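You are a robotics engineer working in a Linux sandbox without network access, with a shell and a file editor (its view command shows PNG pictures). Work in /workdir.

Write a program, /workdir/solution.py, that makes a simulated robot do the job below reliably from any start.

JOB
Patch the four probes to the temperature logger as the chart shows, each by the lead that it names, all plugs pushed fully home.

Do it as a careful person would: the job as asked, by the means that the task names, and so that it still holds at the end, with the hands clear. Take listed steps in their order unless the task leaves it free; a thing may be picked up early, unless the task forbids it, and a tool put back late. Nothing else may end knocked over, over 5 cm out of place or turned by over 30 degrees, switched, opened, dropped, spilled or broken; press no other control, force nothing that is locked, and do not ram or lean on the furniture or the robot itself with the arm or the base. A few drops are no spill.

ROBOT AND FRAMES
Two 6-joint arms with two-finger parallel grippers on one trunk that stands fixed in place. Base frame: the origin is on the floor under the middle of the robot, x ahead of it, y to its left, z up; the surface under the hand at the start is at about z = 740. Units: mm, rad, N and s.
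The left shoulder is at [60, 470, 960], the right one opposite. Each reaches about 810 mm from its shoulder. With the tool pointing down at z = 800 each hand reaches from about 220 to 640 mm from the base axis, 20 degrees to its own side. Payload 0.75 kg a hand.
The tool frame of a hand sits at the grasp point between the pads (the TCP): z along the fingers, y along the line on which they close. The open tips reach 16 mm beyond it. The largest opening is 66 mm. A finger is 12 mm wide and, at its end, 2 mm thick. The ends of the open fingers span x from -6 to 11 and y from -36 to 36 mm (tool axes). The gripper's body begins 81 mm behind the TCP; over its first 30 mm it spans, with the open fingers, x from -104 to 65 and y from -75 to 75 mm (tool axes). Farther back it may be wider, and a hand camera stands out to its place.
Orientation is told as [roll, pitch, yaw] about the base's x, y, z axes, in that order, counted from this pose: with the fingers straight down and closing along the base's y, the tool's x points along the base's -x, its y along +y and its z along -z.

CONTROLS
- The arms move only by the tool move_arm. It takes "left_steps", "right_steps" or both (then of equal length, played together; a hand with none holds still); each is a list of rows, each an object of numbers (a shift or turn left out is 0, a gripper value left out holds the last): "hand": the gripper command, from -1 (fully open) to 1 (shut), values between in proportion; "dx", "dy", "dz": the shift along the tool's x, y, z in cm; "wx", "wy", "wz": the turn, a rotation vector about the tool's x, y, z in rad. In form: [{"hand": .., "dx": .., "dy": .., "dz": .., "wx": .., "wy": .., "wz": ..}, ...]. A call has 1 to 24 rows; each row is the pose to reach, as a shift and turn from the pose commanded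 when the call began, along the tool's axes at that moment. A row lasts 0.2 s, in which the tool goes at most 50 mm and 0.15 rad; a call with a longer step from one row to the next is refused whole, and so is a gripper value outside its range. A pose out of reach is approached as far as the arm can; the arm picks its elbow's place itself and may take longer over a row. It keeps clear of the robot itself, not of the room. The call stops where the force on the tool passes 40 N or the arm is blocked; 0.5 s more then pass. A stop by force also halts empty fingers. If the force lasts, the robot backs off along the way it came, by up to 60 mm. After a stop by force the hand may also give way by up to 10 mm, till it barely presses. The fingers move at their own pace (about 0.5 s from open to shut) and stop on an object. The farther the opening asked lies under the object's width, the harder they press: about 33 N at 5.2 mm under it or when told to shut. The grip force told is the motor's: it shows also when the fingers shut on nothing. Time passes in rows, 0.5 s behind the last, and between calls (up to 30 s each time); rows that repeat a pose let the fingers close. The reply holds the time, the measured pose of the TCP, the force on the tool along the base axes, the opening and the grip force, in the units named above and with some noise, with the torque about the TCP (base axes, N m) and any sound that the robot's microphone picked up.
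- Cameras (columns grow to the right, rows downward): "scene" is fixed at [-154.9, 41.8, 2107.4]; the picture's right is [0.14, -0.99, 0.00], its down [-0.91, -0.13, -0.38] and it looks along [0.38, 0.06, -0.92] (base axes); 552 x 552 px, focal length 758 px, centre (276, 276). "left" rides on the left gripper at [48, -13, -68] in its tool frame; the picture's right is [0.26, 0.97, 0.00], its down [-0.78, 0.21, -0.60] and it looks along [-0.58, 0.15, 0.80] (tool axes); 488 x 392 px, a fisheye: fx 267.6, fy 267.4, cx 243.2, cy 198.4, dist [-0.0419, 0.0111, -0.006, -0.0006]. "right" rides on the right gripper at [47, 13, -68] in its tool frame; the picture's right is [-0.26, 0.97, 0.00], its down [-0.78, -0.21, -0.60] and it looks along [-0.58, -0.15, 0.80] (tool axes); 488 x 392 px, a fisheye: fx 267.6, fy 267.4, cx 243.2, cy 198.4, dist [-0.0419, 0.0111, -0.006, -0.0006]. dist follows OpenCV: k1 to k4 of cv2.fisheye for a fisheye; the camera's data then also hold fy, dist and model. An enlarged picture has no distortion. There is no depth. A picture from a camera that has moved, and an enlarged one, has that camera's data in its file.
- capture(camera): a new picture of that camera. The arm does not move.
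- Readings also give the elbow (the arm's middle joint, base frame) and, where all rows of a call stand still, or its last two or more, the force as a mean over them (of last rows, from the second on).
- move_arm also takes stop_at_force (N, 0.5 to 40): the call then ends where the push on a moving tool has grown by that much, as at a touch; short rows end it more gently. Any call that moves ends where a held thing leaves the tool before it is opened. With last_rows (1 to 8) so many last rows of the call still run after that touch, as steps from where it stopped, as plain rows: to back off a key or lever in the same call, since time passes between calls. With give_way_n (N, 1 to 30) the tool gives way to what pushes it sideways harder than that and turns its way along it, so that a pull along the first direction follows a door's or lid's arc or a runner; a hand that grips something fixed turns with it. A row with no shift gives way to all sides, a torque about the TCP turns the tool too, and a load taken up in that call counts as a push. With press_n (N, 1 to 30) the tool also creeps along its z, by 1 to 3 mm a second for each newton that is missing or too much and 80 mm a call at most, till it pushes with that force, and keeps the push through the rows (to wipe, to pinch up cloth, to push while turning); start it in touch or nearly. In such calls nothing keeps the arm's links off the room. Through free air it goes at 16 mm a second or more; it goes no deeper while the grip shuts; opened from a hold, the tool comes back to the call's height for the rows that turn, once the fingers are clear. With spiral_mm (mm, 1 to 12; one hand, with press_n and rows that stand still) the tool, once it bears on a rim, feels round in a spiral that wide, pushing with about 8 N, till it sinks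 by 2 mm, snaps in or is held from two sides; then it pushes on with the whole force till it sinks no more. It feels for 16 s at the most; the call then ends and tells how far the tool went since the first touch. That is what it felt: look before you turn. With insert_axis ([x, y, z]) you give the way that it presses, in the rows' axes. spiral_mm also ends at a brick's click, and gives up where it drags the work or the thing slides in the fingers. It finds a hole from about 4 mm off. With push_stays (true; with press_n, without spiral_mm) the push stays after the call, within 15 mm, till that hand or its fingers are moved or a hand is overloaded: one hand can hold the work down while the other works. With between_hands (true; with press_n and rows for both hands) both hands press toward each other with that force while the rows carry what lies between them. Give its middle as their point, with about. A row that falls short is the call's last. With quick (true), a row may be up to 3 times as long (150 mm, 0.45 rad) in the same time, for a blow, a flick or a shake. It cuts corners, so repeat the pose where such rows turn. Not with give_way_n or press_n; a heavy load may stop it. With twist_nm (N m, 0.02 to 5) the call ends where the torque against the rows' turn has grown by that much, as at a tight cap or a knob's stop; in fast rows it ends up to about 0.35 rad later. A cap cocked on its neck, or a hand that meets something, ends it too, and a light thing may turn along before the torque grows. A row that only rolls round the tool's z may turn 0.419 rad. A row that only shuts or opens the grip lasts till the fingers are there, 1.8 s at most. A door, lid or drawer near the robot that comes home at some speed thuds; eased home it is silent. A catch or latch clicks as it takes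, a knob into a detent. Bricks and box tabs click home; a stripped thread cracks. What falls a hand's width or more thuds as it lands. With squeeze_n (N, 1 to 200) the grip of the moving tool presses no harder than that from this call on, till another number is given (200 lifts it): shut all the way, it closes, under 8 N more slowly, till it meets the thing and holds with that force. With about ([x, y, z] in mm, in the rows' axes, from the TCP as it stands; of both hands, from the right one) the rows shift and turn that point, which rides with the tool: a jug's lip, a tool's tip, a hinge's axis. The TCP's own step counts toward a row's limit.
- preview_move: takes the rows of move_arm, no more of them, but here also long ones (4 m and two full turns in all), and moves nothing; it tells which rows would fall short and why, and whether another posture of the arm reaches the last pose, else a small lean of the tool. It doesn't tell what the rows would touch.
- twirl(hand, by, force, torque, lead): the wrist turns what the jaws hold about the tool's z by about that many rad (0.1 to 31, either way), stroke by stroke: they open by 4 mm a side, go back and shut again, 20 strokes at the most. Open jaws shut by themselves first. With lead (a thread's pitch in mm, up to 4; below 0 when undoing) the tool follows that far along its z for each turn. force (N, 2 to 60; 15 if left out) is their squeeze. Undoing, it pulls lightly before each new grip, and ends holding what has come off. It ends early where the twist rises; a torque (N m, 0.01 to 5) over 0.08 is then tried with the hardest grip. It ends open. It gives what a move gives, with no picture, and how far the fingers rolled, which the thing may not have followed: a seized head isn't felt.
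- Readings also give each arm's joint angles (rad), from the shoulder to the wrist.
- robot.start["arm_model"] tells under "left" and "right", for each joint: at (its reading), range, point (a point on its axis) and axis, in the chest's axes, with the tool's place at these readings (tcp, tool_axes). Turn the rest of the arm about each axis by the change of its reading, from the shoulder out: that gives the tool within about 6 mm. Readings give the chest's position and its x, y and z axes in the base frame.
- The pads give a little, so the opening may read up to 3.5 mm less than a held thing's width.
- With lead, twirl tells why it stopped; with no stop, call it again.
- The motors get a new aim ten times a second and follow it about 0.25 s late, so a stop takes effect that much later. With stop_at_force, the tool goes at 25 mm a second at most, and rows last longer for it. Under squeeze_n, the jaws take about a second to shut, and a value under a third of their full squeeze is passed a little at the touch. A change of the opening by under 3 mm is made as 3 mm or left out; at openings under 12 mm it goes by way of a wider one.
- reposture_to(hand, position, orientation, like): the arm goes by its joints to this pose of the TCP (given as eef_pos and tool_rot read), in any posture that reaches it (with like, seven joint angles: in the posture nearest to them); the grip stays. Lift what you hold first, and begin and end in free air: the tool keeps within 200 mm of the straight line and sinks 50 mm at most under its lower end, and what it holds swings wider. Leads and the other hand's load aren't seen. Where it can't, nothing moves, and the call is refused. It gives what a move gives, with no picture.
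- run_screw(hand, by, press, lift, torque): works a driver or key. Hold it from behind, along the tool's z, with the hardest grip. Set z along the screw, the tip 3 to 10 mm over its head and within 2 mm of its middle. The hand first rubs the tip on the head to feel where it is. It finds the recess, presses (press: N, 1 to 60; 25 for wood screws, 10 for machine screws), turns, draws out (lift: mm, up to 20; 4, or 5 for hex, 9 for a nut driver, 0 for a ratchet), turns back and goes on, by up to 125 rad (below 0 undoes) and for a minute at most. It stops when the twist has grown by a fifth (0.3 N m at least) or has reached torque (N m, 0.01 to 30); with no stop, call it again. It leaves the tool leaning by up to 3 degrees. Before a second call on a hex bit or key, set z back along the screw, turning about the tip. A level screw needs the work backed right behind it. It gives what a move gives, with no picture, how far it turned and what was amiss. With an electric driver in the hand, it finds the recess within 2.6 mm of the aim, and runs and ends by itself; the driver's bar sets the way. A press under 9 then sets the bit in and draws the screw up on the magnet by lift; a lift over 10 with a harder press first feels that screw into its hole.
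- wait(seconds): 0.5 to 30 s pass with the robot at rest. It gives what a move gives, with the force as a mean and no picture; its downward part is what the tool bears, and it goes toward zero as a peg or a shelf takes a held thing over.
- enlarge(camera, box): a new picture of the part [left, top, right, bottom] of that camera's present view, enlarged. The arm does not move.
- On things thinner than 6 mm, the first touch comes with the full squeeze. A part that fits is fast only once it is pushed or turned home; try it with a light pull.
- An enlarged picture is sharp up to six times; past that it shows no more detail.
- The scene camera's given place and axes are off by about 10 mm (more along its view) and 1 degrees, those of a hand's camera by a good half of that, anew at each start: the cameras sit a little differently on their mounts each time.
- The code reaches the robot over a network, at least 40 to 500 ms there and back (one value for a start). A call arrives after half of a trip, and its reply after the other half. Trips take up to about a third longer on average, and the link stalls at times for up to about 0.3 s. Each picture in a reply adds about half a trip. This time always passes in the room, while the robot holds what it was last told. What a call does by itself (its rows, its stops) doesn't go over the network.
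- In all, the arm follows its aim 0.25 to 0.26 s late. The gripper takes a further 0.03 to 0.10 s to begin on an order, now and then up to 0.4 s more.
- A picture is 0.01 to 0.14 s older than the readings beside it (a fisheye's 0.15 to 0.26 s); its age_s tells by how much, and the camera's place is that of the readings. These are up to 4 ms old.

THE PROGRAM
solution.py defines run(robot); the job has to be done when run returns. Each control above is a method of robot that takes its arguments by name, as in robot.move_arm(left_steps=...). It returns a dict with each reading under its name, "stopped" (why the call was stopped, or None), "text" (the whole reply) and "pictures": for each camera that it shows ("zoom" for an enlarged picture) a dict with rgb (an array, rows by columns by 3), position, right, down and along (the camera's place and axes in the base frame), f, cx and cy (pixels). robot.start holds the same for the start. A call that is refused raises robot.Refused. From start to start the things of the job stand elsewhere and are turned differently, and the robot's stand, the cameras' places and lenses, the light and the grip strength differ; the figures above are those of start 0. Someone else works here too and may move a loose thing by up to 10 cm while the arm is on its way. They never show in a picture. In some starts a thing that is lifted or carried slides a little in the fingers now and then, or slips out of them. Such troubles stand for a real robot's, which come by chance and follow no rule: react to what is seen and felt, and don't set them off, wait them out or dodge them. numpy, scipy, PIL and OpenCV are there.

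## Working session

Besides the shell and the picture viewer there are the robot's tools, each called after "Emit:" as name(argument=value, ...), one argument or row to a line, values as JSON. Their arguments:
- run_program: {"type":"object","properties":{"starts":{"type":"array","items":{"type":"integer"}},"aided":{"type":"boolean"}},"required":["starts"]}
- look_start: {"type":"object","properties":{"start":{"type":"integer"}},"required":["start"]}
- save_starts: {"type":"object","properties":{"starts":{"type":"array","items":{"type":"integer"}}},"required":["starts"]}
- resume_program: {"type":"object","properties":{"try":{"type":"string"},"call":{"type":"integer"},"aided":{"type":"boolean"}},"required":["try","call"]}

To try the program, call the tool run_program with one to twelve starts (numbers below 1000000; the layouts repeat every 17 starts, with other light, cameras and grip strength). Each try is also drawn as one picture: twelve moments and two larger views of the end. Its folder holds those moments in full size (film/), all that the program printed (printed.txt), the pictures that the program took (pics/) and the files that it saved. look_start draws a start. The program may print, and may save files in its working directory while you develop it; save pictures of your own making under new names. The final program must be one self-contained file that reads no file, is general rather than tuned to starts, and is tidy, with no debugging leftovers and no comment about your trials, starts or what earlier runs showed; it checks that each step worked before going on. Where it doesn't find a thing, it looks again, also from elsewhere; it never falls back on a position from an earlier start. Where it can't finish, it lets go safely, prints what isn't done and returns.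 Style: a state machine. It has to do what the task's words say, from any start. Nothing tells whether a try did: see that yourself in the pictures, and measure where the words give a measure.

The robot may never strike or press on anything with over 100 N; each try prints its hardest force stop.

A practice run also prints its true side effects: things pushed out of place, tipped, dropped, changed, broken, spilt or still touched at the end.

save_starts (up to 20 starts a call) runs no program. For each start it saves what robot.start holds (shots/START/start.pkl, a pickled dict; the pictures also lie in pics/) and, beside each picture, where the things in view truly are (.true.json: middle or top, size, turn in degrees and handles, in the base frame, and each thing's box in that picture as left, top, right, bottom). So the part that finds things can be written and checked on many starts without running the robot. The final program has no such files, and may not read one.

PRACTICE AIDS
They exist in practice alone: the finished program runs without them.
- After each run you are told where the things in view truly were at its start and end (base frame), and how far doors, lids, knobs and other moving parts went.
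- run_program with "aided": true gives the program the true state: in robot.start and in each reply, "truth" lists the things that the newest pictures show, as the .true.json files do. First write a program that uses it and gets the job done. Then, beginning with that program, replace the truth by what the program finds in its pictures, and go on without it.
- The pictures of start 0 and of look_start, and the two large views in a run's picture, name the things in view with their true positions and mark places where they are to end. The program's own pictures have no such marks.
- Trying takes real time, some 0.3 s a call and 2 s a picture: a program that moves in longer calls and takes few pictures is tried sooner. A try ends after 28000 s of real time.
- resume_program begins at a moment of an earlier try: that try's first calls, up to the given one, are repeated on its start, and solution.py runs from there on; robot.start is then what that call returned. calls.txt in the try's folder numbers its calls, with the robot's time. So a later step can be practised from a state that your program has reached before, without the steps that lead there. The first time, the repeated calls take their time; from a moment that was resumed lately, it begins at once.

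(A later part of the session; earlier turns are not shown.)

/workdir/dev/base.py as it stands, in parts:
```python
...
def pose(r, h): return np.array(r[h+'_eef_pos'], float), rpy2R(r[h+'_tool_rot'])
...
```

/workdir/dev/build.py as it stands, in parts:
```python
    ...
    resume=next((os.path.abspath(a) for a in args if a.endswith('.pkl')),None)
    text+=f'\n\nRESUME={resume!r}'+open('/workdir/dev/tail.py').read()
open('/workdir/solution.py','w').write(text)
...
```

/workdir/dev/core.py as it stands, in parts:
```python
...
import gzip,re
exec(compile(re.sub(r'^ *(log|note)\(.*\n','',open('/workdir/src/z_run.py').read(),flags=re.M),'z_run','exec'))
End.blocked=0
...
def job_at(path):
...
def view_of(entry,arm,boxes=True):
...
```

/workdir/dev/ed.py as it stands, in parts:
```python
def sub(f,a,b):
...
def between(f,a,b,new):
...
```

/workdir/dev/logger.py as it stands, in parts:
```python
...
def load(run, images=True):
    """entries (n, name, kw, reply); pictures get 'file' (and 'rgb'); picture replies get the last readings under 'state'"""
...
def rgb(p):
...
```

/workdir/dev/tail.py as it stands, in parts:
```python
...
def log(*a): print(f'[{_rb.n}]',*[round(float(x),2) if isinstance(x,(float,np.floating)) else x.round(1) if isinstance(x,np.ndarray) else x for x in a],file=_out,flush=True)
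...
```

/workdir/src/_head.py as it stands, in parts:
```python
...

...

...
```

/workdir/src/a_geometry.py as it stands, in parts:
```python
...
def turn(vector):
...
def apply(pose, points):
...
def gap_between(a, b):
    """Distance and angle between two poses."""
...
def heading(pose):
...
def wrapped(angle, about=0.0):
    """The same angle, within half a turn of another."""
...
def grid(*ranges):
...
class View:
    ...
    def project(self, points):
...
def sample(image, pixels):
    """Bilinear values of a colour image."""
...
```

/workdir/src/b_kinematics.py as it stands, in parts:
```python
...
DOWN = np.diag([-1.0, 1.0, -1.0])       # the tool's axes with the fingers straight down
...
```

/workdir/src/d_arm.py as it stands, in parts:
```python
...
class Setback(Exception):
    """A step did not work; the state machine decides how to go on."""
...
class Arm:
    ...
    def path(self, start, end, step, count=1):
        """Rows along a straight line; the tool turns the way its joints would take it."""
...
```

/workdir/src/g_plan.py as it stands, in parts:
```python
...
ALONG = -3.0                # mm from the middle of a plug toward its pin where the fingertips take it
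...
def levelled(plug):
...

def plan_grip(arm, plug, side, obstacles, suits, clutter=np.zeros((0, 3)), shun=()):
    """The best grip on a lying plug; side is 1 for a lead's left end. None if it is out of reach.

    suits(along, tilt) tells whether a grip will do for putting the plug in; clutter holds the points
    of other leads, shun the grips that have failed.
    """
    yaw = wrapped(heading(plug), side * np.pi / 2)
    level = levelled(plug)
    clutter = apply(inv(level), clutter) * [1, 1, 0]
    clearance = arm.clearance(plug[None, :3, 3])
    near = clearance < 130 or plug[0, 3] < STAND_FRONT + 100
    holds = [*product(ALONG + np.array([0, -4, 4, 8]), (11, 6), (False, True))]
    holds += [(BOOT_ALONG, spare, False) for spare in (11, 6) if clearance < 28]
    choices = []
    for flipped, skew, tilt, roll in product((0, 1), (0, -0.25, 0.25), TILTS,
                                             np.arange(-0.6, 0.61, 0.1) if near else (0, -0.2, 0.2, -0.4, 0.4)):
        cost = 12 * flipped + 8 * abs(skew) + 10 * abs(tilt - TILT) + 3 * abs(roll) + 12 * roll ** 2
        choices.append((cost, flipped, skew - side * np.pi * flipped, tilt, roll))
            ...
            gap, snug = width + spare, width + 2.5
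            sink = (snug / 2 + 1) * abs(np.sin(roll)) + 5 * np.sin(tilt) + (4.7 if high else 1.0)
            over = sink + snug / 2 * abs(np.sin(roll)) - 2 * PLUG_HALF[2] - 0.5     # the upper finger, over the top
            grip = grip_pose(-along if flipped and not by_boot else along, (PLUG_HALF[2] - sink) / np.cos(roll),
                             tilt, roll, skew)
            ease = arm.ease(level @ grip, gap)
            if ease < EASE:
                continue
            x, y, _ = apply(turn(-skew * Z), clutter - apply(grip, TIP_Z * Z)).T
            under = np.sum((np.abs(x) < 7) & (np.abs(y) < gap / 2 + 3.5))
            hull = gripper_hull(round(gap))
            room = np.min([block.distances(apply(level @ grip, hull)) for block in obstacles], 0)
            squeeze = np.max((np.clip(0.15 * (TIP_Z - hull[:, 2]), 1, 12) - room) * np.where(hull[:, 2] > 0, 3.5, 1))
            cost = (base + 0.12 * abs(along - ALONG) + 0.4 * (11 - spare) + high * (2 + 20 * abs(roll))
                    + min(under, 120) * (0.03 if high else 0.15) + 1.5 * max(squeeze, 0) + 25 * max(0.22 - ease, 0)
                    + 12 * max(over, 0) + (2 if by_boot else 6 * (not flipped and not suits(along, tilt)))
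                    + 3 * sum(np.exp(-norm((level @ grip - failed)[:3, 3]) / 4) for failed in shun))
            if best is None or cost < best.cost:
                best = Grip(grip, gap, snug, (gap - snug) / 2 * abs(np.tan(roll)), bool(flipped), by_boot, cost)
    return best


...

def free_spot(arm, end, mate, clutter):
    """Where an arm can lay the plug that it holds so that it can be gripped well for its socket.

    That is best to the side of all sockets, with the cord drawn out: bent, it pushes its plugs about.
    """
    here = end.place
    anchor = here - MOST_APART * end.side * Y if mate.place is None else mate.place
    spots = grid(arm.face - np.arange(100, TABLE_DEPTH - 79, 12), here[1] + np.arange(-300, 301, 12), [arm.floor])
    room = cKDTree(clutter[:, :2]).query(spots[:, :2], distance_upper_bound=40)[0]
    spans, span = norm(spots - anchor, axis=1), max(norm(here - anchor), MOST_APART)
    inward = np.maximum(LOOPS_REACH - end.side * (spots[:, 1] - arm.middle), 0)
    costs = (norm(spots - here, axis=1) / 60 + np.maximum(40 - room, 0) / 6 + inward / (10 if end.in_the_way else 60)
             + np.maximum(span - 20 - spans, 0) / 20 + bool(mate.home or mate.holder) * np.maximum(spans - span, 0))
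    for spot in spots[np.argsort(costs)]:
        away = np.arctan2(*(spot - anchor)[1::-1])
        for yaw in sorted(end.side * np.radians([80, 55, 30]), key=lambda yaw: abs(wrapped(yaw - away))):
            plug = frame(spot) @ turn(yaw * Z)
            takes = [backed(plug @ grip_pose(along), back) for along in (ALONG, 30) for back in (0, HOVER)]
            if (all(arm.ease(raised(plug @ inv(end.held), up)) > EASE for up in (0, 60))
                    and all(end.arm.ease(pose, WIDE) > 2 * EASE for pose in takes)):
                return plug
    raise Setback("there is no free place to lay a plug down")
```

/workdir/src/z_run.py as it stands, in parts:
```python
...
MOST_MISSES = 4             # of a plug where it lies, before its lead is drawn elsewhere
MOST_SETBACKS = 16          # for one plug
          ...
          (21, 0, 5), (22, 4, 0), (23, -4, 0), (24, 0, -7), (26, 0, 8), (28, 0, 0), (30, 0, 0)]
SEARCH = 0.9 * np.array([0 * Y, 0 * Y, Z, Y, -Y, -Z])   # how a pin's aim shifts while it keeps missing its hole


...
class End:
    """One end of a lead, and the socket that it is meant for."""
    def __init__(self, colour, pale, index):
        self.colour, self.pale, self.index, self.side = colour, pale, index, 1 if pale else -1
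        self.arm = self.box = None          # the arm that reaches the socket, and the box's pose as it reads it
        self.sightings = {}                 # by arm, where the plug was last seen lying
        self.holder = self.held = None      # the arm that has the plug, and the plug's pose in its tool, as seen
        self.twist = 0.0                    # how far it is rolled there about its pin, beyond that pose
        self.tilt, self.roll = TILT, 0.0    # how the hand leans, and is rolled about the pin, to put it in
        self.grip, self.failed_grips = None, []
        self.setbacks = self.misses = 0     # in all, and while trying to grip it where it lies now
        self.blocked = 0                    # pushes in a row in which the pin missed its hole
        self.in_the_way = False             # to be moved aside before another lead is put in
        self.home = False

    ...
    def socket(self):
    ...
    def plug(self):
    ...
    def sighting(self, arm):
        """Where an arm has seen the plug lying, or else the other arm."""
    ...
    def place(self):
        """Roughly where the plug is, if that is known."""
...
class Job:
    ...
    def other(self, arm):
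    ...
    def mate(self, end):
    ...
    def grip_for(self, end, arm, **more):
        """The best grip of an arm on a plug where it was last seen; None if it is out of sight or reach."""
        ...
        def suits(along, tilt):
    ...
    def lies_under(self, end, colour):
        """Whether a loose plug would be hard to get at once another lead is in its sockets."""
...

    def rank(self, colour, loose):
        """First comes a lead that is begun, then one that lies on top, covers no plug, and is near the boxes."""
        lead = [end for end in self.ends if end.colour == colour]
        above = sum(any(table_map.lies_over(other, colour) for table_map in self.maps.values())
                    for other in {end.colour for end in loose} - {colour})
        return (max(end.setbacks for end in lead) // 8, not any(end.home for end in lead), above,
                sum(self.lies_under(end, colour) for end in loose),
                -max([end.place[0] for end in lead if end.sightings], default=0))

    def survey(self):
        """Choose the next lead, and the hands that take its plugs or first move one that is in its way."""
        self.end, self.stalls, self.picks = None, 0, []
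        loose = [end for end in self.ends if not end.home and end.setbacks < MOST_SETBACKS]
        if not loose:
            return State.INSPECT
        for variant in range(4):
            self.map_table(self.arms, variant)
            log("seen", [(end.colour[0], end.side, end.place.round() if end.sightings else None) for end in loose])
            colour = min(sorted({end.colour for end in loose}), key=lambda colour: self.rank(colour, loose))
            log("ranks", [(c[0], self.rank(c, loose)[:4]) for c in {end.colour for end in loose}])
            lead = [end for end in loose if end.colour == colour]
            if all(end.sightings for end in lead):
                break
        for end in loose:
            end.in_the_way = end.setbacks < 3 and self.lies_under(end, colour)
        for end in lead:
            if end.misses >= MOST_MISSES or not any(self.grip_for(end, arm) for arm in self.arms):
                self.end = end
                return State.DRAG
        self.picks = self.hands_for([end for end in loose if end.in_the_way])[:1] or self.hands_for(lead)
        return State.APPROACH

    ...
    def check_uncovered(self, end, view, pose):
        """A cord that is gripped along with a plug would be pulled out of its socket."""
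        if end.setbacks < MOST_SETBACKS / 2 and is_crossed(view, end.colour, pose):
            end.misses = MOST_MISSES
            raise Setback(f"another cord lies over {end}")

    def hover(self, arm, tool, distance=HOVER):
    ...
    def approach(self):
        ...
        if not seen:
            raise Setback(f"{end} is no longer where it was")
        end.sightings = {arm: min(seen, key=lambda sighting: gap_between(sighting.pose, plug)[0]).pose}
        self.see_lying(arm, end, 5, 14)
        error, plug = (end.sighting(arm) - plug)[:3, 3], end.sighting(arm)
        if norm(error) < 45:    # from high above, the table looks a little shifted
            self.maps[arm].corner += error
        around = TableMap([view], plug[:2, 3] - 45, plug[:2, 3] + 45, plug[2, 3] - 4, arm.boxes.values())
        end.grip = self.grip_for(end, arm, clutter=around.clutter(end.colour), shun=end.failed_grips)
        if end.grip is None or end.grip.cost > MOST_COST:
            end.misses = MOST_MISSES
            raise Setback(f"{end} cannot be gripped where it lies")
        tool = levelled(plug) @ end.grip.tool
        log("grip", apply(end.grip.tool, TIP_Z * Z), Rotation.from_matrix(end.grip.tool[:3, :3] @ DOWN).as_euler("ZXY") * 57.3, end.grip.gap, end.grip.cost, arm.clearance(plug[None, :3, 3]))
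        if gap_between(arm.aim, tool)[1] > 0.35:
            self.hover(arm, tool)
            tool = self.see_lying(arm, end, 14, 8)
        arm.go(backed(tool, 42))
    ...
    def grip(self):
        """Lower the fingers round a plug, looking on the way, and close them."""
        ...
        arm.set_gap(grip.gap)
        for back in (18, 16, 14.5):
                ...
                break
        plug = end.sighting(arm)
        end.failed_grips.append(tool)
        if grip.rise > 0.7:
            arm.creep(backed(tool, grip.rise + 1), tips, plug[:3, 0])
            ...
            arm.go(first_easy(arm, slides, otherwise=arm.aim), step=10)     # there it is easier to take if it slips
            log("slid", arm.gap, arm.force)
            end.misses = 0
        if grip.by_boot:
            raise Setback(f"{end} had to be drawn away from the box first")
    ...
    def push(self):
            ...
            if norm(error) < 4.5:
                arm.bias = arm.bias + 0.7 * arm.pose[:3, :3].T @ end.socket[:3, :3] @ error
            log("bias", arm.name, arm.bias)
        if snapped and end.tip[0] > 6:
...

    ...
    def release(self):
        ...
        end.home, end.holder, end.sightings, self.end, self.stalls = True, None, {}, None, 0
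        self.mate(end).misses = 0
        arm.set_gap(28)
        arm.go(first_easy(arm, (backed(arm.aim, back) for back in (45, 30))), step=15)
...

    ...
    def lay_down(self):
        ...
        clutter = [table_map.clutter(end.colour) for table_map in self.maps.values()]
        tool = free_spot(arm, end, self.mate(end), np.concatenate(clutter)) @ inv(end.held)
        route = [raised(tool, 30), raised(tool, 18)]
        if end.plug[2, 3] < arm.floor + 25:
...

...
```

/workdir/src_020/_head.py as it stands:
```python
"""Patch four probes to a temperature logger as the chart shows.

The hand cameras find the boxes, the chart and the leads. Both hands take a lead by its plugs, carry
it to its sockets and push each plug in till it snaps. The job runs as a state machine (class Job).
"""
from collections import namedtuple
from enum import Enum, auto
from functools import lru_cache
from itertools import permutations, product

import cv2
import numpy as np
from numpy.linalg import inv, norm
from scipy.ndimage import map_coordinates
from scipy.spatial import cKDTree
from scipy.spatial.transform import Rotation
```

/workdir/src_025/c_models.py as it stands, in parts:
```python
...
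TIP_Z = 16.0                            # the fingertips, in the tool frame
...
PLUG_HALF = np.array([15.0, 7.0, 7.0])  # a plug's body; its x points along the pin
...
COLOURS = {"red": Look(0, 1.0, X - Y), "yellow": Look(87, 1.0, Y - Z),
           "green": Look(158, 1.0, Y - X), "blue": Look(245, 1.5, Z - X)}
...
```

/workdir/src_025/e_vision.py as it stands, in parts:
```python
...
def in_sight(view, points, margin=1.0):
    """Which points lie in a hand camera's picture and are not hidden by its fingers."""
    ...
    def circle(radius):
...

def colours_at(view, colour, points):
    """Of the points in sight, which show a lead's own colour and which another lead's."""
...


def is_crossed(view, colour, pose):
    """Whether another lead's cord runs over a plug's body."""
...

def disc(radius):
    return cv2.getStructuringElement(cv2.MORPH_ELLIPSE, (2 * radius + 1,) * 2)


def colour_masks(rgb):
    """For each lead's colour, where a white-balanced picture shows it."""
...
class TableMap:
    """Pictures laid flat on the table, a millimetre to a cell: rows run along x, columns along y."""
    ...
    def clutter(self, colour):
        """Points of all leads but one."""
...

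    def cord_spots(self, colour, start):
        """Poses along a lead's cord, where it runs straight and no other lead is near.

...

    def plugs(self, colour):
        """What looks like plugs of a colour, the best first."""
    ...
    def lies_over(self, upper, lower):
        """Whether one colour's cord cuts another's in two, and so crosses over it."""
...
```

```bash
cd /workdir && cat > /tmp/e2.py <<'EOF'
import sys; sys.path.insert(0,'/workdir/dev')
from ed import *
V='/workdir/src/e_vision.py'; P='/workdir/src/g_plan.py'; R='/workdir/src/z_run.py'
sub(V,'''    def cord_spots(self, colour, start):
''','''    def lumps(self, colour):
        """Points of the plugs of all leads but one, with their dark boots and pins."""
        bodies = np.max([cv2.morphologyEx(mask.astype(np.uint8), cv2.MORPH_OPEN, disc(4))
                         for name, mask in self.masks.items() if name != colour], 0)
        dark = (self.rgb.max(-1) < 110) & ~self.masks[colour]
        return self.points(bodies | (cv2.dilate(bodies, disc(13)) & dark))

    def cord_spots(self, colour, start):
''')
between(V,'def colours_at(','def disc(','''def colour_shares(view, points):
    """For each lead's colour, the share of the points in sight that show it."""
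    points = points[in_sight(view, points)]
    if len(points) < 15:
        return dict.fromkeys(COLOURS, 0.0)
    return {name: mask.mean() for name, mask in colour_masks(sample(view.rgb, view.project(points))[None]).items()}


def crossing_cord(view, colour, pose):
    """The colour of another lead whose cord runs over a plug's body, if there is one."""
    shares = colour_shares(view, apply(pose, grid(range(-15, 16), range(-5, 6, 2), [PLUG_HALF[2]])))
    del shares[colour]
    return max(shares, key=shares.get) if sum(shares.values()) > 0.08 else None


def made_out(view, colour, fit):
    """Whether a fit shows a plug; glare can take most of the colour off its top."""
    shares = colour_shares(view, apply(fit.pose, grid(range(-13, 14, 2), range(-4, 5, 2), [PLUG_HALF[2]])))
    share = shares.pop(colour) / max(1 - sum(shares.values()), 0.4)
    log("  found", fit.found.mean(), "share", share)
    return share > 0.1 and fit.found.mean() + 0.3 * share > 0.58


''')
between(P,'def plan_grip(','    yaw = wrapped(heading(plug), side','''def plan_grip(arm, plug, side, obstacles, suits, clutter=np.zeros((2, 0, 3)), shun=()):
    """The best grip on a lying plug; side is 1 for a lead's left end. None if it is out of reach.

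    suits(along, tilt) tells whether a grip will do for putting the plug in; clutter holds the points
    of other leads and those of their plugs alone, shun the grips that have failed.
    """
''')
sub(P,'''    clutter = apply(inv(level), clutter) * [1, 1, 0]
''','''    clutter = [apply(inv(level), points) for points in clutter]
''')
sub(P,'''            x, y, _ = apply(turn(-skew * Z), clutter - apply(grip, TIP_Z * Z)).T
            under = np.sum((np.abs(x) < 7) & (np.abs(y) < gap / 2 + 3.5))
''','''            offsets = (apply(turn(-skew * Z), points - apply(grip, TIP_Z * Z))[:, :2] for points in clutter)
            under, lumps = (min(np.all(np.abs(offset) < (7, gap / 2 + 3.5), 1).sum(), 120) for offset in offsets)
''')
between(P,'            cost = (base + 0.12','            if best is None or cost','''            cost = (base + 0.12 * abs(along - ALONG) + 0.4 * (11 - spare) + high * (2 + 20 * abs(roll))
                    + under * (0.03 if high else 0.15) + 0.15 * lumps + 1.5 * max(squeeze, 0) + 12 * max(over, 0)
                    + 25 * max(0.22 - ease, 0) + (2 if by_boot else 6 * (not flipped and not suits(along, tilt)))
                    + 3 * sum(np.exp(-np.dot(gap_between(grip, failed), (0.25, 6))) for failed in shun))
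''')
sub(P,'''def free_spot(arm, end, mate, clutter):
    """Where an arm can lay the plug that it holds so that it can be gripped well for its socket.

    That is best to the side of all sockets, with the cord drawn out: bent, it pushes its plugs about.
''','''def free_spot(arm, end, mate, clutter, plugs):
    """Where an arm can lay the plug that it holds so that it can be gripped well for its socket.

    That is best to the side of all sockets, with the cord drawn out (bent, it pushes its plugs about)
    and not over other loose plugs.
''')
sub(P,'''    for spot in spots[np.argsort(costs)]:
''','''    for place in plugs:
        ahead, beside = np.sum((place - spots) * (anchor - spots), 1), np.cross(place - spots, anchor - spots)[:, 2]
        costs += (ahead > 0) * np.maximum(30 - np.abs(beside) / (spans + 1), 0) / 10
    for spot in spots[np.argsort(costs)]:
''')
sub(R,'''        tool = free_spot(arm, end, self.mate(end), np.concatenate(clutter)) @ inv(end.held)
''','''        plugs = [other.sighting(arm)[:3, 3] for other in self.ends if other.sightings and other.colour != end.colour]
        tool = free_spot(arm, end, self.mate(end), np.concatenate(clutter), plugs) @ inv(end.held)
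''')
sub(R,'''        end.grip = self.grip_for(end, arm, clutter=around.clutter(end.colour), shun=end.failed_grips)
''','''        clutter = around.clutter(end.colour), around.lumps(end.colour)
        end.grip = self.grip_for(end, arm, clutter=clutter, shun=end.failed_grips)
''')
sub(R,'''        end.failed_grips.append(tool)
''','''        end.failed_grips.append(grip.tool)
''')
sub(R,'''            log("slid", arm.gap, arm.force)
            end.misses = 0
''','''            log("slid", arm.gap, arm.force)
            end.misses, end.failed_grips = 0, []
''')
sub(R,'''        if end.setbacks < MOST_SETBACKS / 2 and is_crossed(view, end.colour, pose):
            end.misses = MOST_MISSES
            raise Setback(f"another cord lies over {end}")
''','''        end.under = crossing_cord(view, end.colour, pose)
        if end.under and end.setbacks < MOST_SETBACKS / 2:
            end.misses = MOST_MISSES
            raise Setback(f"the {end.under} cord lies over {end}")
''')
sub(R,'''        self.in_the_way = False ''','''        self.under = None                   # the colour of a cord that was seen to lie over it
        self.in_the_way = False ''')
between(R,'    def rank(self','    def survey(','''    def rank(self, colour, loose):
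        """First comes a lead that is not buried, then one that is begun, lies on top, covers no plug, is far ahead."""
        lead, others = [end for end in self.ends if end.colour == colour], {end.colour for end in loose} - {colour}
        above = sum(any(table_map.lies_over(other, colour) for table_map in self.maps.values()) for other in others)
        return (max(end.setbacks for end in lead) // 8, any(end.under in others for end in lead),
                not any(end.home for end in lead), above, sum(self.lies_under(end, colour) for end in loose),
                -max([end.place[0] for end in lead if end.sightings], default=0))

''')
sub(R,'''self.rank(c, loose)[:4])''','''*map(int, self.rank(c, loose)[:5]))''')
sub(R,'''        self.mate(end).misses = 0
''','''        for other in self.ends:
            if end.colour in (other.colour, other.under):
                other.misses = 0
''')
sub(R,'''                arm.bias = arm.bias + 0.7 * arm.pose[:3, :3].T @ end.socket[:3, :3] @ error
''','''                arm.bias = arm.bias + arm.pose[:3, :3].T @ end.socket[:3, :3] @ error * 1.3 / max(norm(error), 2.5)
''')
sub(R,'''SEARCH = 0.9 * np.array([0 * Y, 0 * Y, Z, Y, -Y, -Z])   # how a pin's aim shifts while it keeps missing its hole
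''','''# How a pin's aim shifts while it keeps missing its hole.
SEARCH = 0.9 * np.array([0 * Y, 0 * Y, Z, Y, -Y, -Z, 2 * Z, -2 * Z, 2 * Y, -2 * Y])
''')
EOF
python3 /tmp/e2.py && python3 dev/build.py && ls runs/025_start1001/states | tr '\n' ' ' | cut -c1-600; ls runs/025_start1002/states | tr '\n' ' ' | grep -o '3[0-9][0-9]_[a-z]*.pkl' | tr '\n' ' '
```

```text
0_calibrate.pkl 101_lay_down.pkl 106_lift.pkl 107_bring.pkl 108_lay_down.pkl 113_bring.pkl 113_lift.pkl 113_survey.pkl 118_approach.pkl 122_grip.pkl 130_approach.pkl 134_grip.pkl 142_lift.pkl 143_bring.pkl 146_align.pkl 156_push.pkl 165_release.pkl 168_bring.pkl 170_align.pkl 180_recover.pkl 183_lift.pkl 184_bring.pkl 186_align.pkl 196_recover.pkl 197_lift.pkl 198_bring.pkl 19_read_chart.pkl 200_align.pkl 210_recover.pkl 211_lift.pkl 212_bring.pkl 214_align.pkl 224_recover.pkl 225_lift.pkl 226_bring.pkl 227_lay_down.pkl 232_bring.pkl 232_lift.pkl 232_survey.pkl 237_approach.pkl 23_measure_sock
301_bring.pkl 301_survey.pkl 306_approach.pkl 310_grip.pkl 318_approach.pkl 322_grip.pkl 330_lift.pkl 331_bring.pkl 334_align.pkl 342_push.pkl 349_release.pkl 352_bring.pkl 358_bring.pkl 358_lift.pkl 358_survey.pkl 363_approach.pkl 367_grip.pkl 374_recover.pkl 377_bring.pkl 377_lift.pkl 377_survey.pkl 382_approach.pkl 386_grip.pkl 393_recover.pkl 396_bring.pkl 396_lift.pkl 396_survey.pkl 
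```

```bash
cd /workdir && cat > dev/t41.py <<'EOF'
import sys; sys.path.insert(0,'/workdir/dev')
from core import *
End.under=None
ims=[]
cases=[('025_start1001',134,132),('025_start1002',322,320)]
for run,st,n in cases:
    job=job_at(f'runs/{run}/states/{st}_grip.pkl'); end,arm=job.picks[0]
    lg={e[0]:e for e in load('runs/'+run,False) if e[1]=='enlarge'}
    view=view_of(lg[n],arm); plug=end.sighting(arm)
    around = TableMap([view], plug[:2, 3] - 45, plug[:2, 3] + 45, plug[2, 3] - 4, arm.boxes.values())
    cl=around.clutter(end.colour), around.lumps(end.colour)
    shun=[]
    im=cv2.resize(around.rgb[:,:,::-1].clip(0,255).astype(np.uint8),None,fx=7,fy=7,interpolation=cv2.INTER_NEAREST)
    px=lambda p:tuple(((p-around.corner)[1::-1]*7+3).astype(int))
    for p in cl[1]: cv2.circle(im,px(p),1,(255,0,255),-1)
    for k in range(4):
        g=job.grip_for(end,arm,clutter=cl,shun=shun); shun.append(g.tool)
        print(apply(g.tool,TIP_Z*Z),Rotation.from_matrix(g.tool[:3,:3]@DOWN).as_euler('ZXY')*57.3,g.gap,g.cost)
        if k==0:
            T=levelled(plug)@g.tool
            for s in (1,-1): cv2.line(im,px(apply(T,[-5,s*(g.gap/2+1),16])),px(apply(T,[5,s*(g.gap/2+1),16])),(0,0,0),8)
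    ims.append(im)
cv2.imwrite('dev/o.png',np.hstack(ims))
EOF
python3 dev/t41.py
```

```text
[-6.539  0.    -0.158] [ -0.     0.   -22.92] 25.0 3.95
[-6.539  0.    -3.858] [ -0.     0.   -22.92] 20.0 5.769594257224979
[-6.518  0.    -0.833] [ -0.      0.    -15.471] 25.0 6.567887360048963
[-6.574  0.     0.575] [ -0.      0.    -31.515] 25.0 6.802677788028291
[ 5.413  0.105 -3.125] [ 14.325   0.    -31.515] 27.47403959254523 6.5600000000000005
[ 5.426  0.218 -2.168] [ -0.      5.73  -31.515] 20.698833916527796 7.26831606807826
[ 5.459 -0.073 -0.909] [ 14.325 -11.46  -31.515] 28.86472490811066 8.373675454083791
[ 5.367  0.284 -0.909] [ 14.325  11.46  -31.515] 28.864724908110656 8.52040759303838
```

View /workdir/dev/o.png

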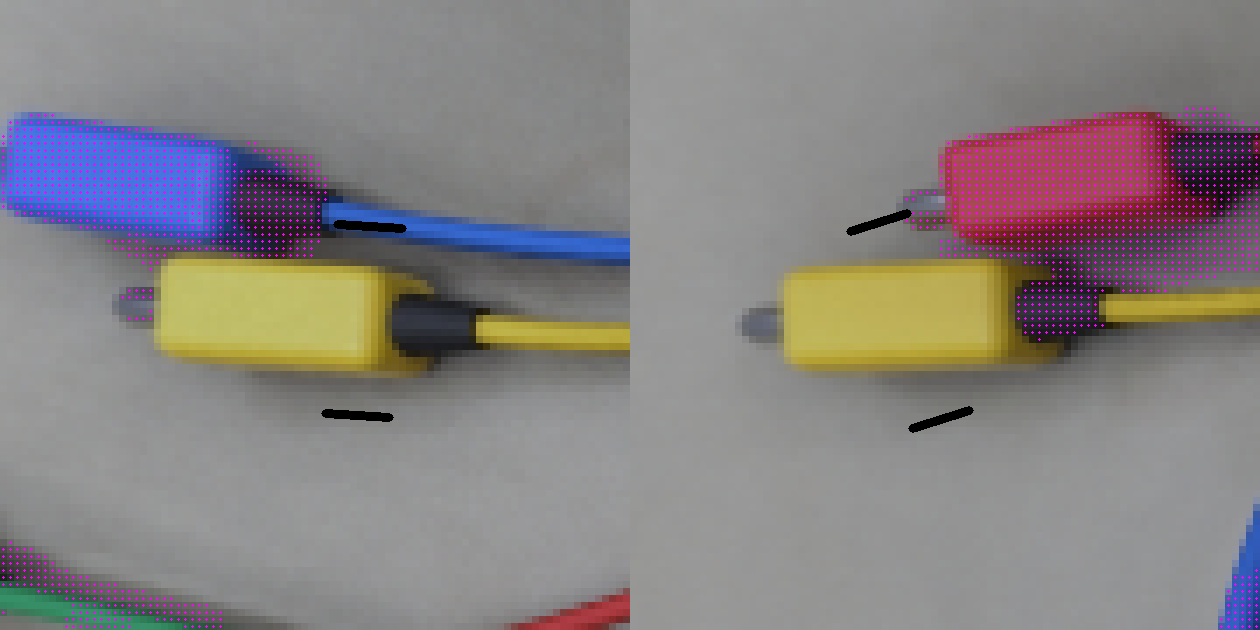

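Emit:
run_program(
  starts=[1021,1038,1055,1020,1033,1013,1014,1015,1016,1017,1018,1019],
)

```text
start 1021: the program ran to its end; ended at 594 s after 423 calls; force stops 0; side effects: none; picture: runs/026_start1021/film.png
truly, at the start (base frame, mm): yellow lead middle [360.0, 15.0, 743.0]; yellow plug middle [412.0, 276.0, 747.0], turned -71.0 degrees; yellow plug middle [311.0, -246.0, 747.0], turned -82.0 degrees; red lead middle [251.0, -71.0, 743.0]; red plug middle [275.0, 197.0, 747.0], turned -165.0 degrees; red plug middle [226.0, -340.0, 747.0], turned -139.0 degrees; blue lead middle [344.0, 40.0, 744.0]; blue plug middle [320.0, 308.0, 747.0], turned -19.0 degrees; blue plug middle [384.0, -223.0, 747.0], turned 10.0 degrees; green lead middle [335.0, 180.0, 744.0]; green plug middle [292.0, 446.0, 747.0], turned 87.0 degrees; green plug middle [385.0, -86.0, 747.0], turned -119.0 degrees
truly, at the end (base frame, mm): yellow lead middle [332.0, 47.0, 760.0]; yellow plug middle [418.0, 259.0, 785.0], turned -119.0 degrees; yellow plug middle [417.0, -143.0, 785.0], turned 27.0 degrees; red lead middle [287.0, 98.0, 762.0]; red plug middle [418.0, 203.0, 785.0], turned -114.0 degrees; red plug middle [417.0, -31.0, 786.0], turned 7.0 degrees; blue lead middle [311.0, -9.0, 761.0]; blue plug middle [418.0, 147.0, 785.0], turned 171.0 degrees; blue plug middle [418.0, -199.0, 785.0], turned 59.0 degrees; green lead middle [289.0, 27.0, 758.0]; green plug middle [418.0, 91.0, 785.0], turned -166.0 degrees; green plug middle [417.0, -87.0, 786.0], turned -17.0 degrees
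chart: probe 1 - yellow - CH 3, probe 2 - red - CH 1, probe 3 - blue - CH 4, probe 4 - green - CH 2
all eight plugs are home

start 1038: the program ran to its end; ended at 582 s after 436 calls; force stops 0; side effects: none; picture: runs/026_start1038/film.png
truly, at the start (base frame, mm): yellow lead middle [360.0, 15.0, 743.0]; yellow plug middle [412.0, 276.0, 747.0], turned -71.0 degrees; yellow plug middle [311.0, -246.0, 747.0], turned -82.0 degrees; red lead middle [251.0, -71.0, 743.0]; red plug middle [275.0, 197.0, 747.0], turned -165.0 degrees; red plug middle [226.0, -340.0, 747.0], turned -139.0 degrees; blue lead middle [344.0, 40.0, 744.0]; blue plug middle [320.0, 308.0, 747.0], turned -19.0 degrees; blue plug middle [384.0, -223.0, 747.0], turned 10.0 degrees; green lead middle [335.0, 180.0, 744.0]; green plug middle [292.0, 446.0, 747.0], turned 87.0 degrees; green plug middle [385.0, -86.0, 747.0], turned -119.0 degrees; patch chart middle [697.0, 23.0, 903.0], turned -83.0 degrees
truly, at the end (base frame, mm): yellow lead middle [325.0, 53.0, 758.0]; yellow plug middle [417.0, 258.0, 785.0], turned -117.0 degrees; yellow plug middle [417.0, -143.0, 786.0], turned 20.0 degrees; red lead middle [305.0, 46.0, 760.0]; red plug middle [418.0, 203.0, 785.0], turned -96.0 degrees; red plug middle [417.0, -31.0, 785.0], turned 43.0 degrees; blue lead middle [318.0, -11.0, 757.0]; blue plug middle [418.0, 147.0, 785.0], turned 161.0 degrees; blue plug middle [417.0, -198.0, 785.0], turned 44.0 degrees; green lead middle [296.0, -30.0, 759.0]; green plug middle [418.0, 91.0, 785.0], turned -105.0 degrees; green plug middle [417.0, -87.0, 786.0], turned 24.0 degrees
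chart: probe 1 - yellow - CH 3, probe 2 - red - CH 1, probe 3 - blue - CH 4, probe 4 - green - CH 2
grip: the yellow plug for socket 1 of the probe box had to be drawn away from the box first
all eight plugs are home

start 1055: the program ran to its end; ended at 621 s after 519 calls; force stops 0; side effects: none; picture: runs/026_start1055/film.png
truly, at the start (base frame, mm): yellow lead middle [360.0, 15.0, 743.0]; yellow plug middle [412.0, 276.0, 747.0], turned -71.0 degrees; yellow plug middle [311.0, -246.0, 747.0], turned -82.0 degrees; red lead middle [251.0, -71.0, 743.0]; red plug middle [275.0, 197.0, 747.0], turned -165.0 degrees; red plug middle [226.0, -340.0, 747.0], turned -139.0 degrees; blue lead middle [343.0, 40.0, 744.0]; blue plug middle [320.0, 308.0, 747.0], turned -19.0 degrees; blue plug middle [384.0, -223.0, 747.0], turned 10.0 degrees; green lead middle [335.0, 180.0, 744.0]; green plug middle [292.0, 446.0, 747.0], turned 87.0 degrees; green plug middle [385.0, -86.0, 747.0], turned -119.0 degrees; patch chart middle [697.0, 23.0, 903.0], turned -83.0 degrees
truly, at the end (base frame, mm): yellow lead middle [328.0, 51.0, 760.0]; yellow plug middle [417.0, 259.0, 785.0], turned -138.0 degrees; yellow plug middle [418.0, -143.0, 785.0], turned 7.0 degrees; red lead middle [294.0, 52.0, 760.0]; red plug middle [417.0, 203.0, 785.0], turned -104.0 degrees; red plug middle [418.0, -31.0, 785.0], turned 37.0 degrees; blue lead middle [316.0, -12.0, 759.0]; blue plug middle [418.0, 147.0, 785.0], turned 178.0 degrees; blue plug middle [417.0, -198.0, 785.0], turned 155.0 degrees; green lead middle [293.0, 32.0, 759.0]; green plug middle [418.0, 92.0, 785.0], turned -81.0 degrees; green plug middle [418.0, -87.0, 785.0], turned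 41.0 degrees
chart: probe 1 - yellow - CH 3, probe 2 - red - CH 1, probe 3 - blue - CH 4, probe 4 - green - CH 2
grip: the red cord lies over the green plug for socket 4 of the probe box
drag: the cord of the green plug for socket 4 of the probe box is nowhere to be gripped
all eight plugs are home

start 1020: the program ran to its end; ended at 740 s after 492 calls; force stops 1, the hardest at 40 N; side effects: none; picture: runs/026_start1020/film.png
truly, at the start (base frame, mm): yellow lead middle [466.0, 97.0, 744.0]; yellow plug middle [449.0, 367.0, 747.0], turned -80.0 degrees; yellow plug middle [476.0, -172.0, 747.0], turned 49.0 degrees; red lead middle [267.0, 88.0, 743.0]; red plug middle [263.0, 357.0, 747.0], turned -158.0 degrees; red plug middle [272.0, -182.0, 747.0], turned -133.0 degrees; blue lead middle [453.0, 17.0, 743.0]; blue plug middle [475.0, 284.0, 747.0], turned -24.0 degrees; blue plug middle [432.0, -250.0, 747.0], turned -84.0 degrees; green lead middle [358.0, 237.0, 743.0]; green plug middle [396.0, 504.0, 747.0], turned -116.0 degrees; green plug middle [321.0, -30.0, 747.0], turned -84.0 degrees
truly, at the end (base frame, mm): yellow lead middle [377.0, 154.0, 759.0]; yellow plug middle [468.0, 359.0, 785.0], turned 163.0 degrees; yellow plug middle [468.0, -43.0, 785.0], turned -113.0 degrees; red lead middle [344.0, 153.0, 760.0]; red plug middle [468.0, 303.0, 785.0], turned -23.0 degrees; red plug middle [468.0, 69.0, 785.0], turned -88.0 degrees; blue lead middle [369.0, 81.0, 757.0]; blue plug middle [468.0, 247.0, 785.0], turned -83.0 degrees; blue plug middle [468.0, -99.0, 786.0], turned 14.0 degrees; green lead middle [332.0, 115.0, 761.0]; green plug middle [468.0, 191.0, 785.0], turned -119.0 degrees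; green plug middle [467.0, 13.0, 786.0], turned -5.0 degrees
chart: probe 1 - yellow - CH 3, probe 2 - red - CH 1, probe 3 - blue - CH 4, probe 4 - green - CH 2
grip: the blue plug for socket 3 of the probe box had to be drawn away from the box first
grip: a move was stopped (stopped in row 3 (right hand): the force on the tool passed its limit at 40 N (the readings are from after the stop); the commanded pose is now the measured one)
all eight plugs are home

start 1033: the program ran to its end; ended at 762 s after 601 calls; force stops 0; side effects: none; picture: runs/026_start1033/film.png
truly, at the start (base frame, mm): yellow lead middle [510.0, 249.0, 744.0]; yellow plug middle [567.0, 513.0, 747.0], turned 155.0 degrees; yellow plug middle [433.0, -10.0, 747.0], turned -107.0 degrees; red lead middle [357.0, 141.0, 743.0]; red plug middle [351.0, 410.0, 747.0], turned -158.0 degrees; red plug middle [364.0, -129.0, 747.0], turned -132.0 degrees; blue lead middle [417.0, 48.0, 743.0]; blue plug middle [438.0, 317.0, 747.0], turned -18.0 degrees; blue plug middle [397.0, -221.0, 747.0], turned -134.0 degrees; green lead middle [460.0, 117.0, 743.0]; green plug middle [480.0, 386.0, 747.0], turned -119.0 degrees; green plug middle [439.0, -152.0, 747.0], turned 71.0 degrees
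truly, at the end (base frame, mm): yellow lead middle [477.0, 207.0, 759.0]; yellow plug middle [568.0, 409.0, 785.0], turned -161.0 degrees; yellow plug middle [567.0, 7.0, 786.0], turned -86.0 degrees; red lead middle [438.0, 249.0, 758.0]; red plug middle [568.0, 353.0, 785.0], turned -13.0 degrees; red plug middle [567.0, 119.0, 785.0], turned 35.0 degrees; blue lead middle [455.0, 121.0, 764.0]; blue plug middle [568.0, 297.0, 785.0], turned -167.0 degrees; blue plug middle [567.0, -49.0, 786.0], turned -85.0 degrees; green lead middle [436.0, 172.0, 759.0]; green plug middle [568.0, 241.0, 785.0], turned 121.0 degrees; green plug middle [567.0, 63.0, 786.0], turned 76.0 degrees
chart: probe 1 - yellow - CH 3, probe 2 - red - CH 1, probe 3 - blue - CH 4, probe 4 - green - CH 2
grip: the yellow cord lies over the blue plug for socket 3 of the probe box
approach: the blue plug for socket 3 of the probe box is no longer where it was
approach: the blue plug for socket 3 of the probe box is no longer where it was
grip: the red cord lies over the green plug for socket 4 of the probe box
align: the yellow plug for socket 1 of the probe box does not line up with its socket
all eight plugs are home

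start 1013: the program ran to its end; ended at 452 s after 398 calls; force stops 0; side effects: none; picture: runs/026_start1013/film.png
truly, at the start (base frame, mm): yellow lead middle [356.0, 132.0, 744.0]; yellow plug middle [392.0, 398.0, 747.0], turned 66.0 degrees; yellow plug middle [264.0, -119.0, 747.0], turned -80.0 degrees; red lead middle [349.0, -81.0, 743.0]; red plug middle [331.0, 185.0, 747.0], turned -78.0 degrees; red plug middle [355.0, -348.0, 747.0], turned -162.0 degrees; blue lead middle [321.0, -17.0, 743.0]; blue plug middle [272.0, 248.0, 747.0], turned -55.0 degrees; blue plug middle [372.0, -282.0, 747.0], turned -79.0 degrees; green lead middle [233.0, -80.0, 743.0]; green plug middle [219.0, 190.0, 747.0], turned -104.0 degrees; green plug middle [247.0, -349.0, 747.0], turned -71.0 degrees
truly, at the end (base frame, mm): yellow lead middle [378.0, 57.0, 760.0]; yellow plug middle [468.0, 259.0, 785.0], turned -90.0 degrees; yellow plug middle [467.0, -143.0, 786.0], turned 0.0 degrees; red lead middle [342.0, 86.0, 759.0]; red plug middle [468.0, 203.0, 785.0], turned 156.0 degrees; red plug middle [468.0, -31.0, 786.0], turned -8.0 degrees; blue lead middle [357.0, -31.0, 759.0]; blue plug middle [468.0, 147.0, 785.0], turned -111.0 degrees; blue plug middle [467.0, -199.0, 786.0], turned -4.0 degrees; green lead middle [333.0, 17.0, 761.0]; green plug middle [468.0, 91.0, 785.0], turned 137.0 degrees; green plug middle [467.0, -87.0, 786.0], turned -4.0 degrees
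chart: probe 1 - yellow - CH 3, probe 2 - red - CH 1, probe 3 - blue - CH 4, probe 4 - green - CH 2
align: the blue plug for socket 4 of the logger does not line up with its socket
all eight plugs are home

start 1014: the program ran to its end; ended at 691 s after 519 calls; force stops 1, the hardest at 45 N; side effects: none; picture: runs/026_start1014/film.png
truly, at the start (base frame, mm): yellow lead middle [400.0, 233.0, 743.0]; yellow plug middle [404.0, 502.0, 747.0], turned -7.0 degrees; yellow plug middle [395.0, -37.0, 747.0], turned 18.0 degrees; red lead middle [211.0, 91.0, 743.0]; red plug middle [212.0, 360.0, 747.0], turned -160.0 degrees; red plug middle [209.0, -179.0, 747.0], turned -134.0 degrees; blue lead middle [305.0, -50.0, 744.0]; blue plug middle [383.0, 209.0, 749.0], turned -24.0 degrees; blue plug middle [251.0, -315.0, 747.0], turned 153.0 degrees; green lead middle [351.0, 147.0, 743.0]; green plug middle [381.0, 414.0, 747.0], turned 6.0 degrees; green plug middle [326.0, -122.0, 747.0], turned -119.0 degrees; patch chart middle [674.0, 124.0, 903.0], turned -85.0 degrees
truly, at the end (base frame, mm): yellow lead middle [328.0, 106.0, 759.0]; yellow plug middle [417.0, 309.0, 785.0], turned -147.0 degrees; yellow plug middle [417.0, -93.0, 785.0], turned -112.0 degrees; red lead middle [287.0, 148.0, 761.0]; red plug middle [418.0, 253.0, 785.0], turned -103.0 degrees; red plug middle [418.0, 19.0, 785.0], turned 19.0 degrees; blue lead middle [305.0, 18.0, 764.0]; blue plug middle [418.0, 197.0, 785.0], turned 167.0 degrees; blue plug middle [417.0, -149.0, 786.0], turned -7.0 degrees; green lead middle [286.0, 68.0, 758.0]; green plug middle [418.0, 141.0, 785.0], turned -173.0 degrees; green plug middle [417.0, -37.0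, 785.0], turned 12.0 degrees
chart: probe 1 - yellow - CH 3, probe 2 - red - CH 1, probe 3 - blue - CH 4, probe 4 - green - CH 2
all eight plugs are home

start 1015: the program ran to its end; ended at 684 s after 556 calls; force stops 0; side effects: none; picture: runs/026_start1015/film.png
truly, at the start (base frame, mm): yellow lead middle [413.0, 72.0, 743.0]; yellow plug middle [407.0, 341.0, 747.0], turned -87.0 degrees; yellow plug middle [418.0, -197.0, 747.0], turned 7.0 degrees; red lead middle [372.0, -35.0, 744.0]; red plug middle [365.0, 233.0, 747.0], turned -31.0 degrees; red plug middle [383.0, -304.0, 747.0], turned -127.0 degrees; blue lead middle [493.0, 102.0, 743.0]; blue plug middle [531.0, 369.0, 747.0], turned -34.0 degrees; blue plug middle [455.0, -165.0, 747.0], turned -124.0 degrees; green lead middle [404.0, 142.0, 743.0]; green plug middle [458.0, 406.0, 747.0], turned 83.0 degrees; green plug middle [348.0, -121.0, 747.0], turned 39.0 degrees
truly, at the end (base frame, mm): yellow lead middle [426.0, 53.0, 766.0]; yellow plug middle [518.0, 259.0, 785.0], turned -143.0 degrees; yellow plug middle [517.0, -143.0, 786.0], turned -7.0 degrees; red lead middle [403.0, 62.0, 759.0]; red plug middle [518.0, 203.0, 785.0], turned -121.0 degrees; red plug middle [517.0, -31.0, 785.0], turned -70.0 degrees; blue lead middle [408.0, -16.0, 760.0]; blue plug middle [517.0, 147.0, 785.0], turned -151.0 degrees; blue plug middle [518.0, -198.0, 785.0], turned 78.0 degrees; green lead middle [391.0, 30.0, 761.0]; green plug middle [518.0, 91.0, 785.0], turned -135.0 degrees; green plug middle [518.0, -87.0, 786.0], turned -8.0 degrees
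chart: probe 1 - yellow - CH 3, probe 2 - red - CH 1, probe 3 - blue - CH 4, probe 4 - green - CH 2
grip: the fingers did not close on the blue plug for socket 3 of the probe box alone
grip: the yellow cord lies over the blue plug for socket 4 of the logger
approach: the yellow cord lies over the blue plug for socket 4 of the logger
inspect: the yellow plug for socket 1 of the probe box is not home
push: the yellow plug for socket 1 of the probe box did not go home
inspect: the yellow plug for socket 3 of the logger is not home
grip: the fingers did not close on the yellow plug for socket 3 of the logger alone
all eight plugs are home

start 1016: the program ran to its end; ended at 672 s after 500 calls; force stops 0; side effects: none; picture: runs/026_start1016/film.png
truly, at the start (base frame, mm): yellow lead middle [510.0, 249.0, 744.0]; yellow plug middle [567.0, 513.0, 747.0], turned 155.0 degrees; yellow plug middle [433.0, -10.0, 747.0], turned -107.0 degrees; red lead middle [357.0, 141.0, 743.0]; red plug middle [351.0, 410.0, 747.0], turned -158.0 degrees; red plug middle [364.0, -129.0, 747.0], turned -132.0 degrees; blue lead middle [417.0, 48.0, 743.0]; blue plug middle [438.0, 317.0, 747.0], turned -18.0 degrees; blue plug middle [397.0, -221.0, 747.0], turned -134.0 degrees; green lead middle [460.0, 117.0, 743.0]; green plug middle [480.0, 386.0, 747.0], turned -119.0 degrees; green plug middle [439.0, -152.0, 747.0], turned 71.0 degrees
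truly, at the end (base frame, mm): yellow lead middle [474.0, 207.0, 762.0]; yellow plug middle [568.0, 409.0, 785.0], turned -157.0 degrees; yellow plug middle [567.0, 7.0, 785.0], turned -87.0 degrees; red lead middle [449.0, 229.0, 759.0]; red plug middle [568.0, 353.0, 785.0], turned -50.0 degrees; red plug middle [567.0, 119.0, 785.0], turned 0.0 degrees; blue lead middle [463.0, 113.0, 759.0]; blue plug middle [568.0, 297.0, 785.0], turned 53.0 degrees; blue plug middle [567.0, -48.0, 785.0], turned -90.0 degrees; green lead middle [460.0, 168.0, 761.0]; green plug middle [567.0, 241.0, 785.0], turned -141.0 degrees; green plug middle [567.0, 63.0, 786.0], turned 70.0 degrees
chart: probe 1 - yellow - CH 3, probe 2 - red - CH 1, probe 3 - blue - CH 4, probe 4 - green - CH 2
align: the green plug for socket 2 of the logger does not line up with its socket
all eight plugs are home

start 1017: the program ran to its end; ended at 437 s after 363 calls; force stops 0; side effects: none; picture: runs/026_start1017/film.png
truly, at the start (base frame, mm): yellow lead middle [361.0, 58.0, 743.0]; yellow plug middle [369.0, 328.0, 747.0], turned -32.0 degrees; yellow plug middle [353.0, -211.0, 747.0], turned -39.0 degrees; red lead middle [238.0, -107.0, 743.0]; red plug middle [251.0, 163.0, 747.0], turned -142.0 degrees; red plug middle [224.0, -376.0, 747.0], turned -144.0 degrees; blue lead middle [448.0, -31.0, 743.0]; blue plug middle [442.0, 239.0, 747.0], turned -25.0 degrees; blue plug middle [453.0, -300.0, 747.0], turned -115.0 degrees; green lead middle [283.0, 59.0, 743.0]; green plug middle [262.0, 328.0, 747.0], turned 179.0 degrees; green plug middle [303.0, -210.0, 747.0], turned -94.0 degrees; patch chart middle [730.0, 166.0, 903.0], turned -82.0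 degrees
truly, at the end (base frame, mm): yellow lead middle [375.0, 57.0, 764.0]; yellow plug middle [467.0, 259.0, 785.0], turned -128.0 degrees; yellow plug middle [467.0, -143.0, 786.0], turned 2.0 degrees; red lead middle [337.0, 99.0, 762.0]; red plug middle [468.0, 203.0, 785.0], turned 136.0 degrees; red plug middle [468.0, -31.0, 786.0], turned -19.0 degrees; blue lead middle [359.0, -32.0, 758.0]; blue plug middle [468.0, 147.0, 785.0], turned 117.0 degrees; blue plug middle [468.0, -198.0, 785.0], turned 31.0 degrees; green lead middle [333.0, 16.0, 760.0]; green plug middle [468.0, 91.0, 785.0], turned 169.0 degrees; green plug middle [468.0, -87.0, 785.0], turned 0.0 degrees
chart: probe 1 - yellow - CH 3, probe 2 - red - CH 1, probe 3 - blue - CH 4, probe 4 - green - CH 2
all eight plugs are home

start 1018: the program ran to its end; ended at 552 s after 488 calls; force stops 0; side effects: none; picture: runs/026_start1018/film.png
truly, at the start (base frame, mm): yellow lead middle [401.0, 117.0, 743.0]; yellow plug middle [362.0, 384.0, 747.0], turned 1.0 degrees; yellow plug middle [440.0, -150.0, 747.0], turned 30.0 degrees; red lead middle [341.0, -120.0, 743.0]; red plug middle [296.0, 146.0, 747.0], turned 102.0 degrees; red plug middle [383.0, -385.0, 747.0], turned -84.0 degrees; blue lead middle [460.0, -32.0, 743.0]; blue plug middle [451.0, 238.0, 747.0], turned 63.0 degrees; blue plug middle [469.0, -301.0, 747.0], turned 129.0 degrees; green lead middle [347.0, -20.0, 743.0]; green plug middle [309.0, 240.0, 747.0], turned -121.0 degrees; green plug middle [353.0, -277.0, 747.0], turned -100.0 degrees
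truly, at the end (base frame, mm): yellow lead middle [375.0, 55.0, 764.0]; yellow plug middle [467.0, 258.0, 785.0], turned -157.0 degrees; yellow plug middle [467.0, -143.0, 786.0], turned -9.0 degrees; red lead middle [337.0, 97.0, 762.0]; red plug middle [468.0, 203.0, 785.0], turned -84.0 degrees; red plug middle [468.0, -31.0, 786.0], turned -6.0 degrees; blue lead middle [358.0, -32.0, 758.0]; blue plug middle [468.0, 147.0, 785.0], turned -99.0 degrees; blue plug middle [467.0, -199.0, 785.0], turned 37.0 degrees; green lead middle [336.0, -6.0, 760.0]; green plug middle [468.0, 91.0, 785.0], turned -161.0 degrees; green plug middle [467.0, -87.0, 786.0], turned 3.0 degrees
chart: probe 1 - yellow - CH 3, probe 2 - red - CH 1, probe 3 - blue - CH 4, probe 4 - green - CH 2
grip: the blue plug for socket 4 of the logger had to be drawn away from the box first
grip: the blue plug for socket 4 of the logger had to be drawn away from the box first
align: the blue plug for socket 4 of the logger has shifted in the fingers
all eight plugs are home

start 1019: the program ran to its end; ended at 693 s after 461 calls; force stops 0; side effects: none; picture: runs/026_start1019/film.png
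truly, at the start (base frame, mm): yellow lead middle [460.0, 111.0, 743.0]; yellow plug middle [460.0, 377.0, 747.0], turned -59.0 degrees; yellow plug middle [471.0, -153.0, 747.0], turned -81.0 degrees; red lead middle [300.0, 51.0, 743.0]; red plug middle [232.0, 308.0, 747.0], turned -97.0 degrees; red plug middle [361.0, -207.0, 747.0], turned -91.0 degrees; blue lead middle [455.0, -31.0, 744.0]; blue plug middle [439.0, 235.0, 747.0], turned -57.0 degrees; blue plug middle [460.0, -298.0, 747.0], turned 112.0 degrees; green lead middle [286.0, 91.0, 744.0]; green plug middle [287.0, 362.0, 747.0], turned -59.0 degrees; green plug middle [289.0, -178.0, 747.0], turned -122.0 degrees; patch chart middle [743.0, 188.0, 903.0], turned -81.0 degrees
truly, at the end (base frame, mm): yellow lead middle [374.0, 101.0, 763.0]; yellow plug middle [467.0, 308.0, 785.0], turned 142.0 degrees; yellow plug middle [467.0, -93.0, 786.0], turned 3.0 degrees; red lead middle [339.0, 124.0, 760.0]; red plug middle [467.0, 253.0, 785.0], turned 121.0 degrees; red plug middle [468.0, 19.0, 785.0], turned -71.0 degrees; blue lead middle [363.0, 24.0, 757.0]; blue plug middle [468.0, 197.0, 785.0], turned 146.0 degrees; blue plug middle [468.0, -149.0, 785.0], turned -134.0 degrees; green lead middle [342.0, 89.0, 759.0]; green plug middle [468.0, 141.0, 785.0], turned 97.0 degrees; green plug middle [468.0, -37.0, 785.0], turned -136.0 degrees
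chart: probe 1 - yellow - CH 3, probe 2 - red - CH 1, probe 3 - blue - CH 4, probe 4 - green - CH 2
grip: the yellow plug for socket 3 of the logger had to be drawn away from the box first
all eight plugs are home
```

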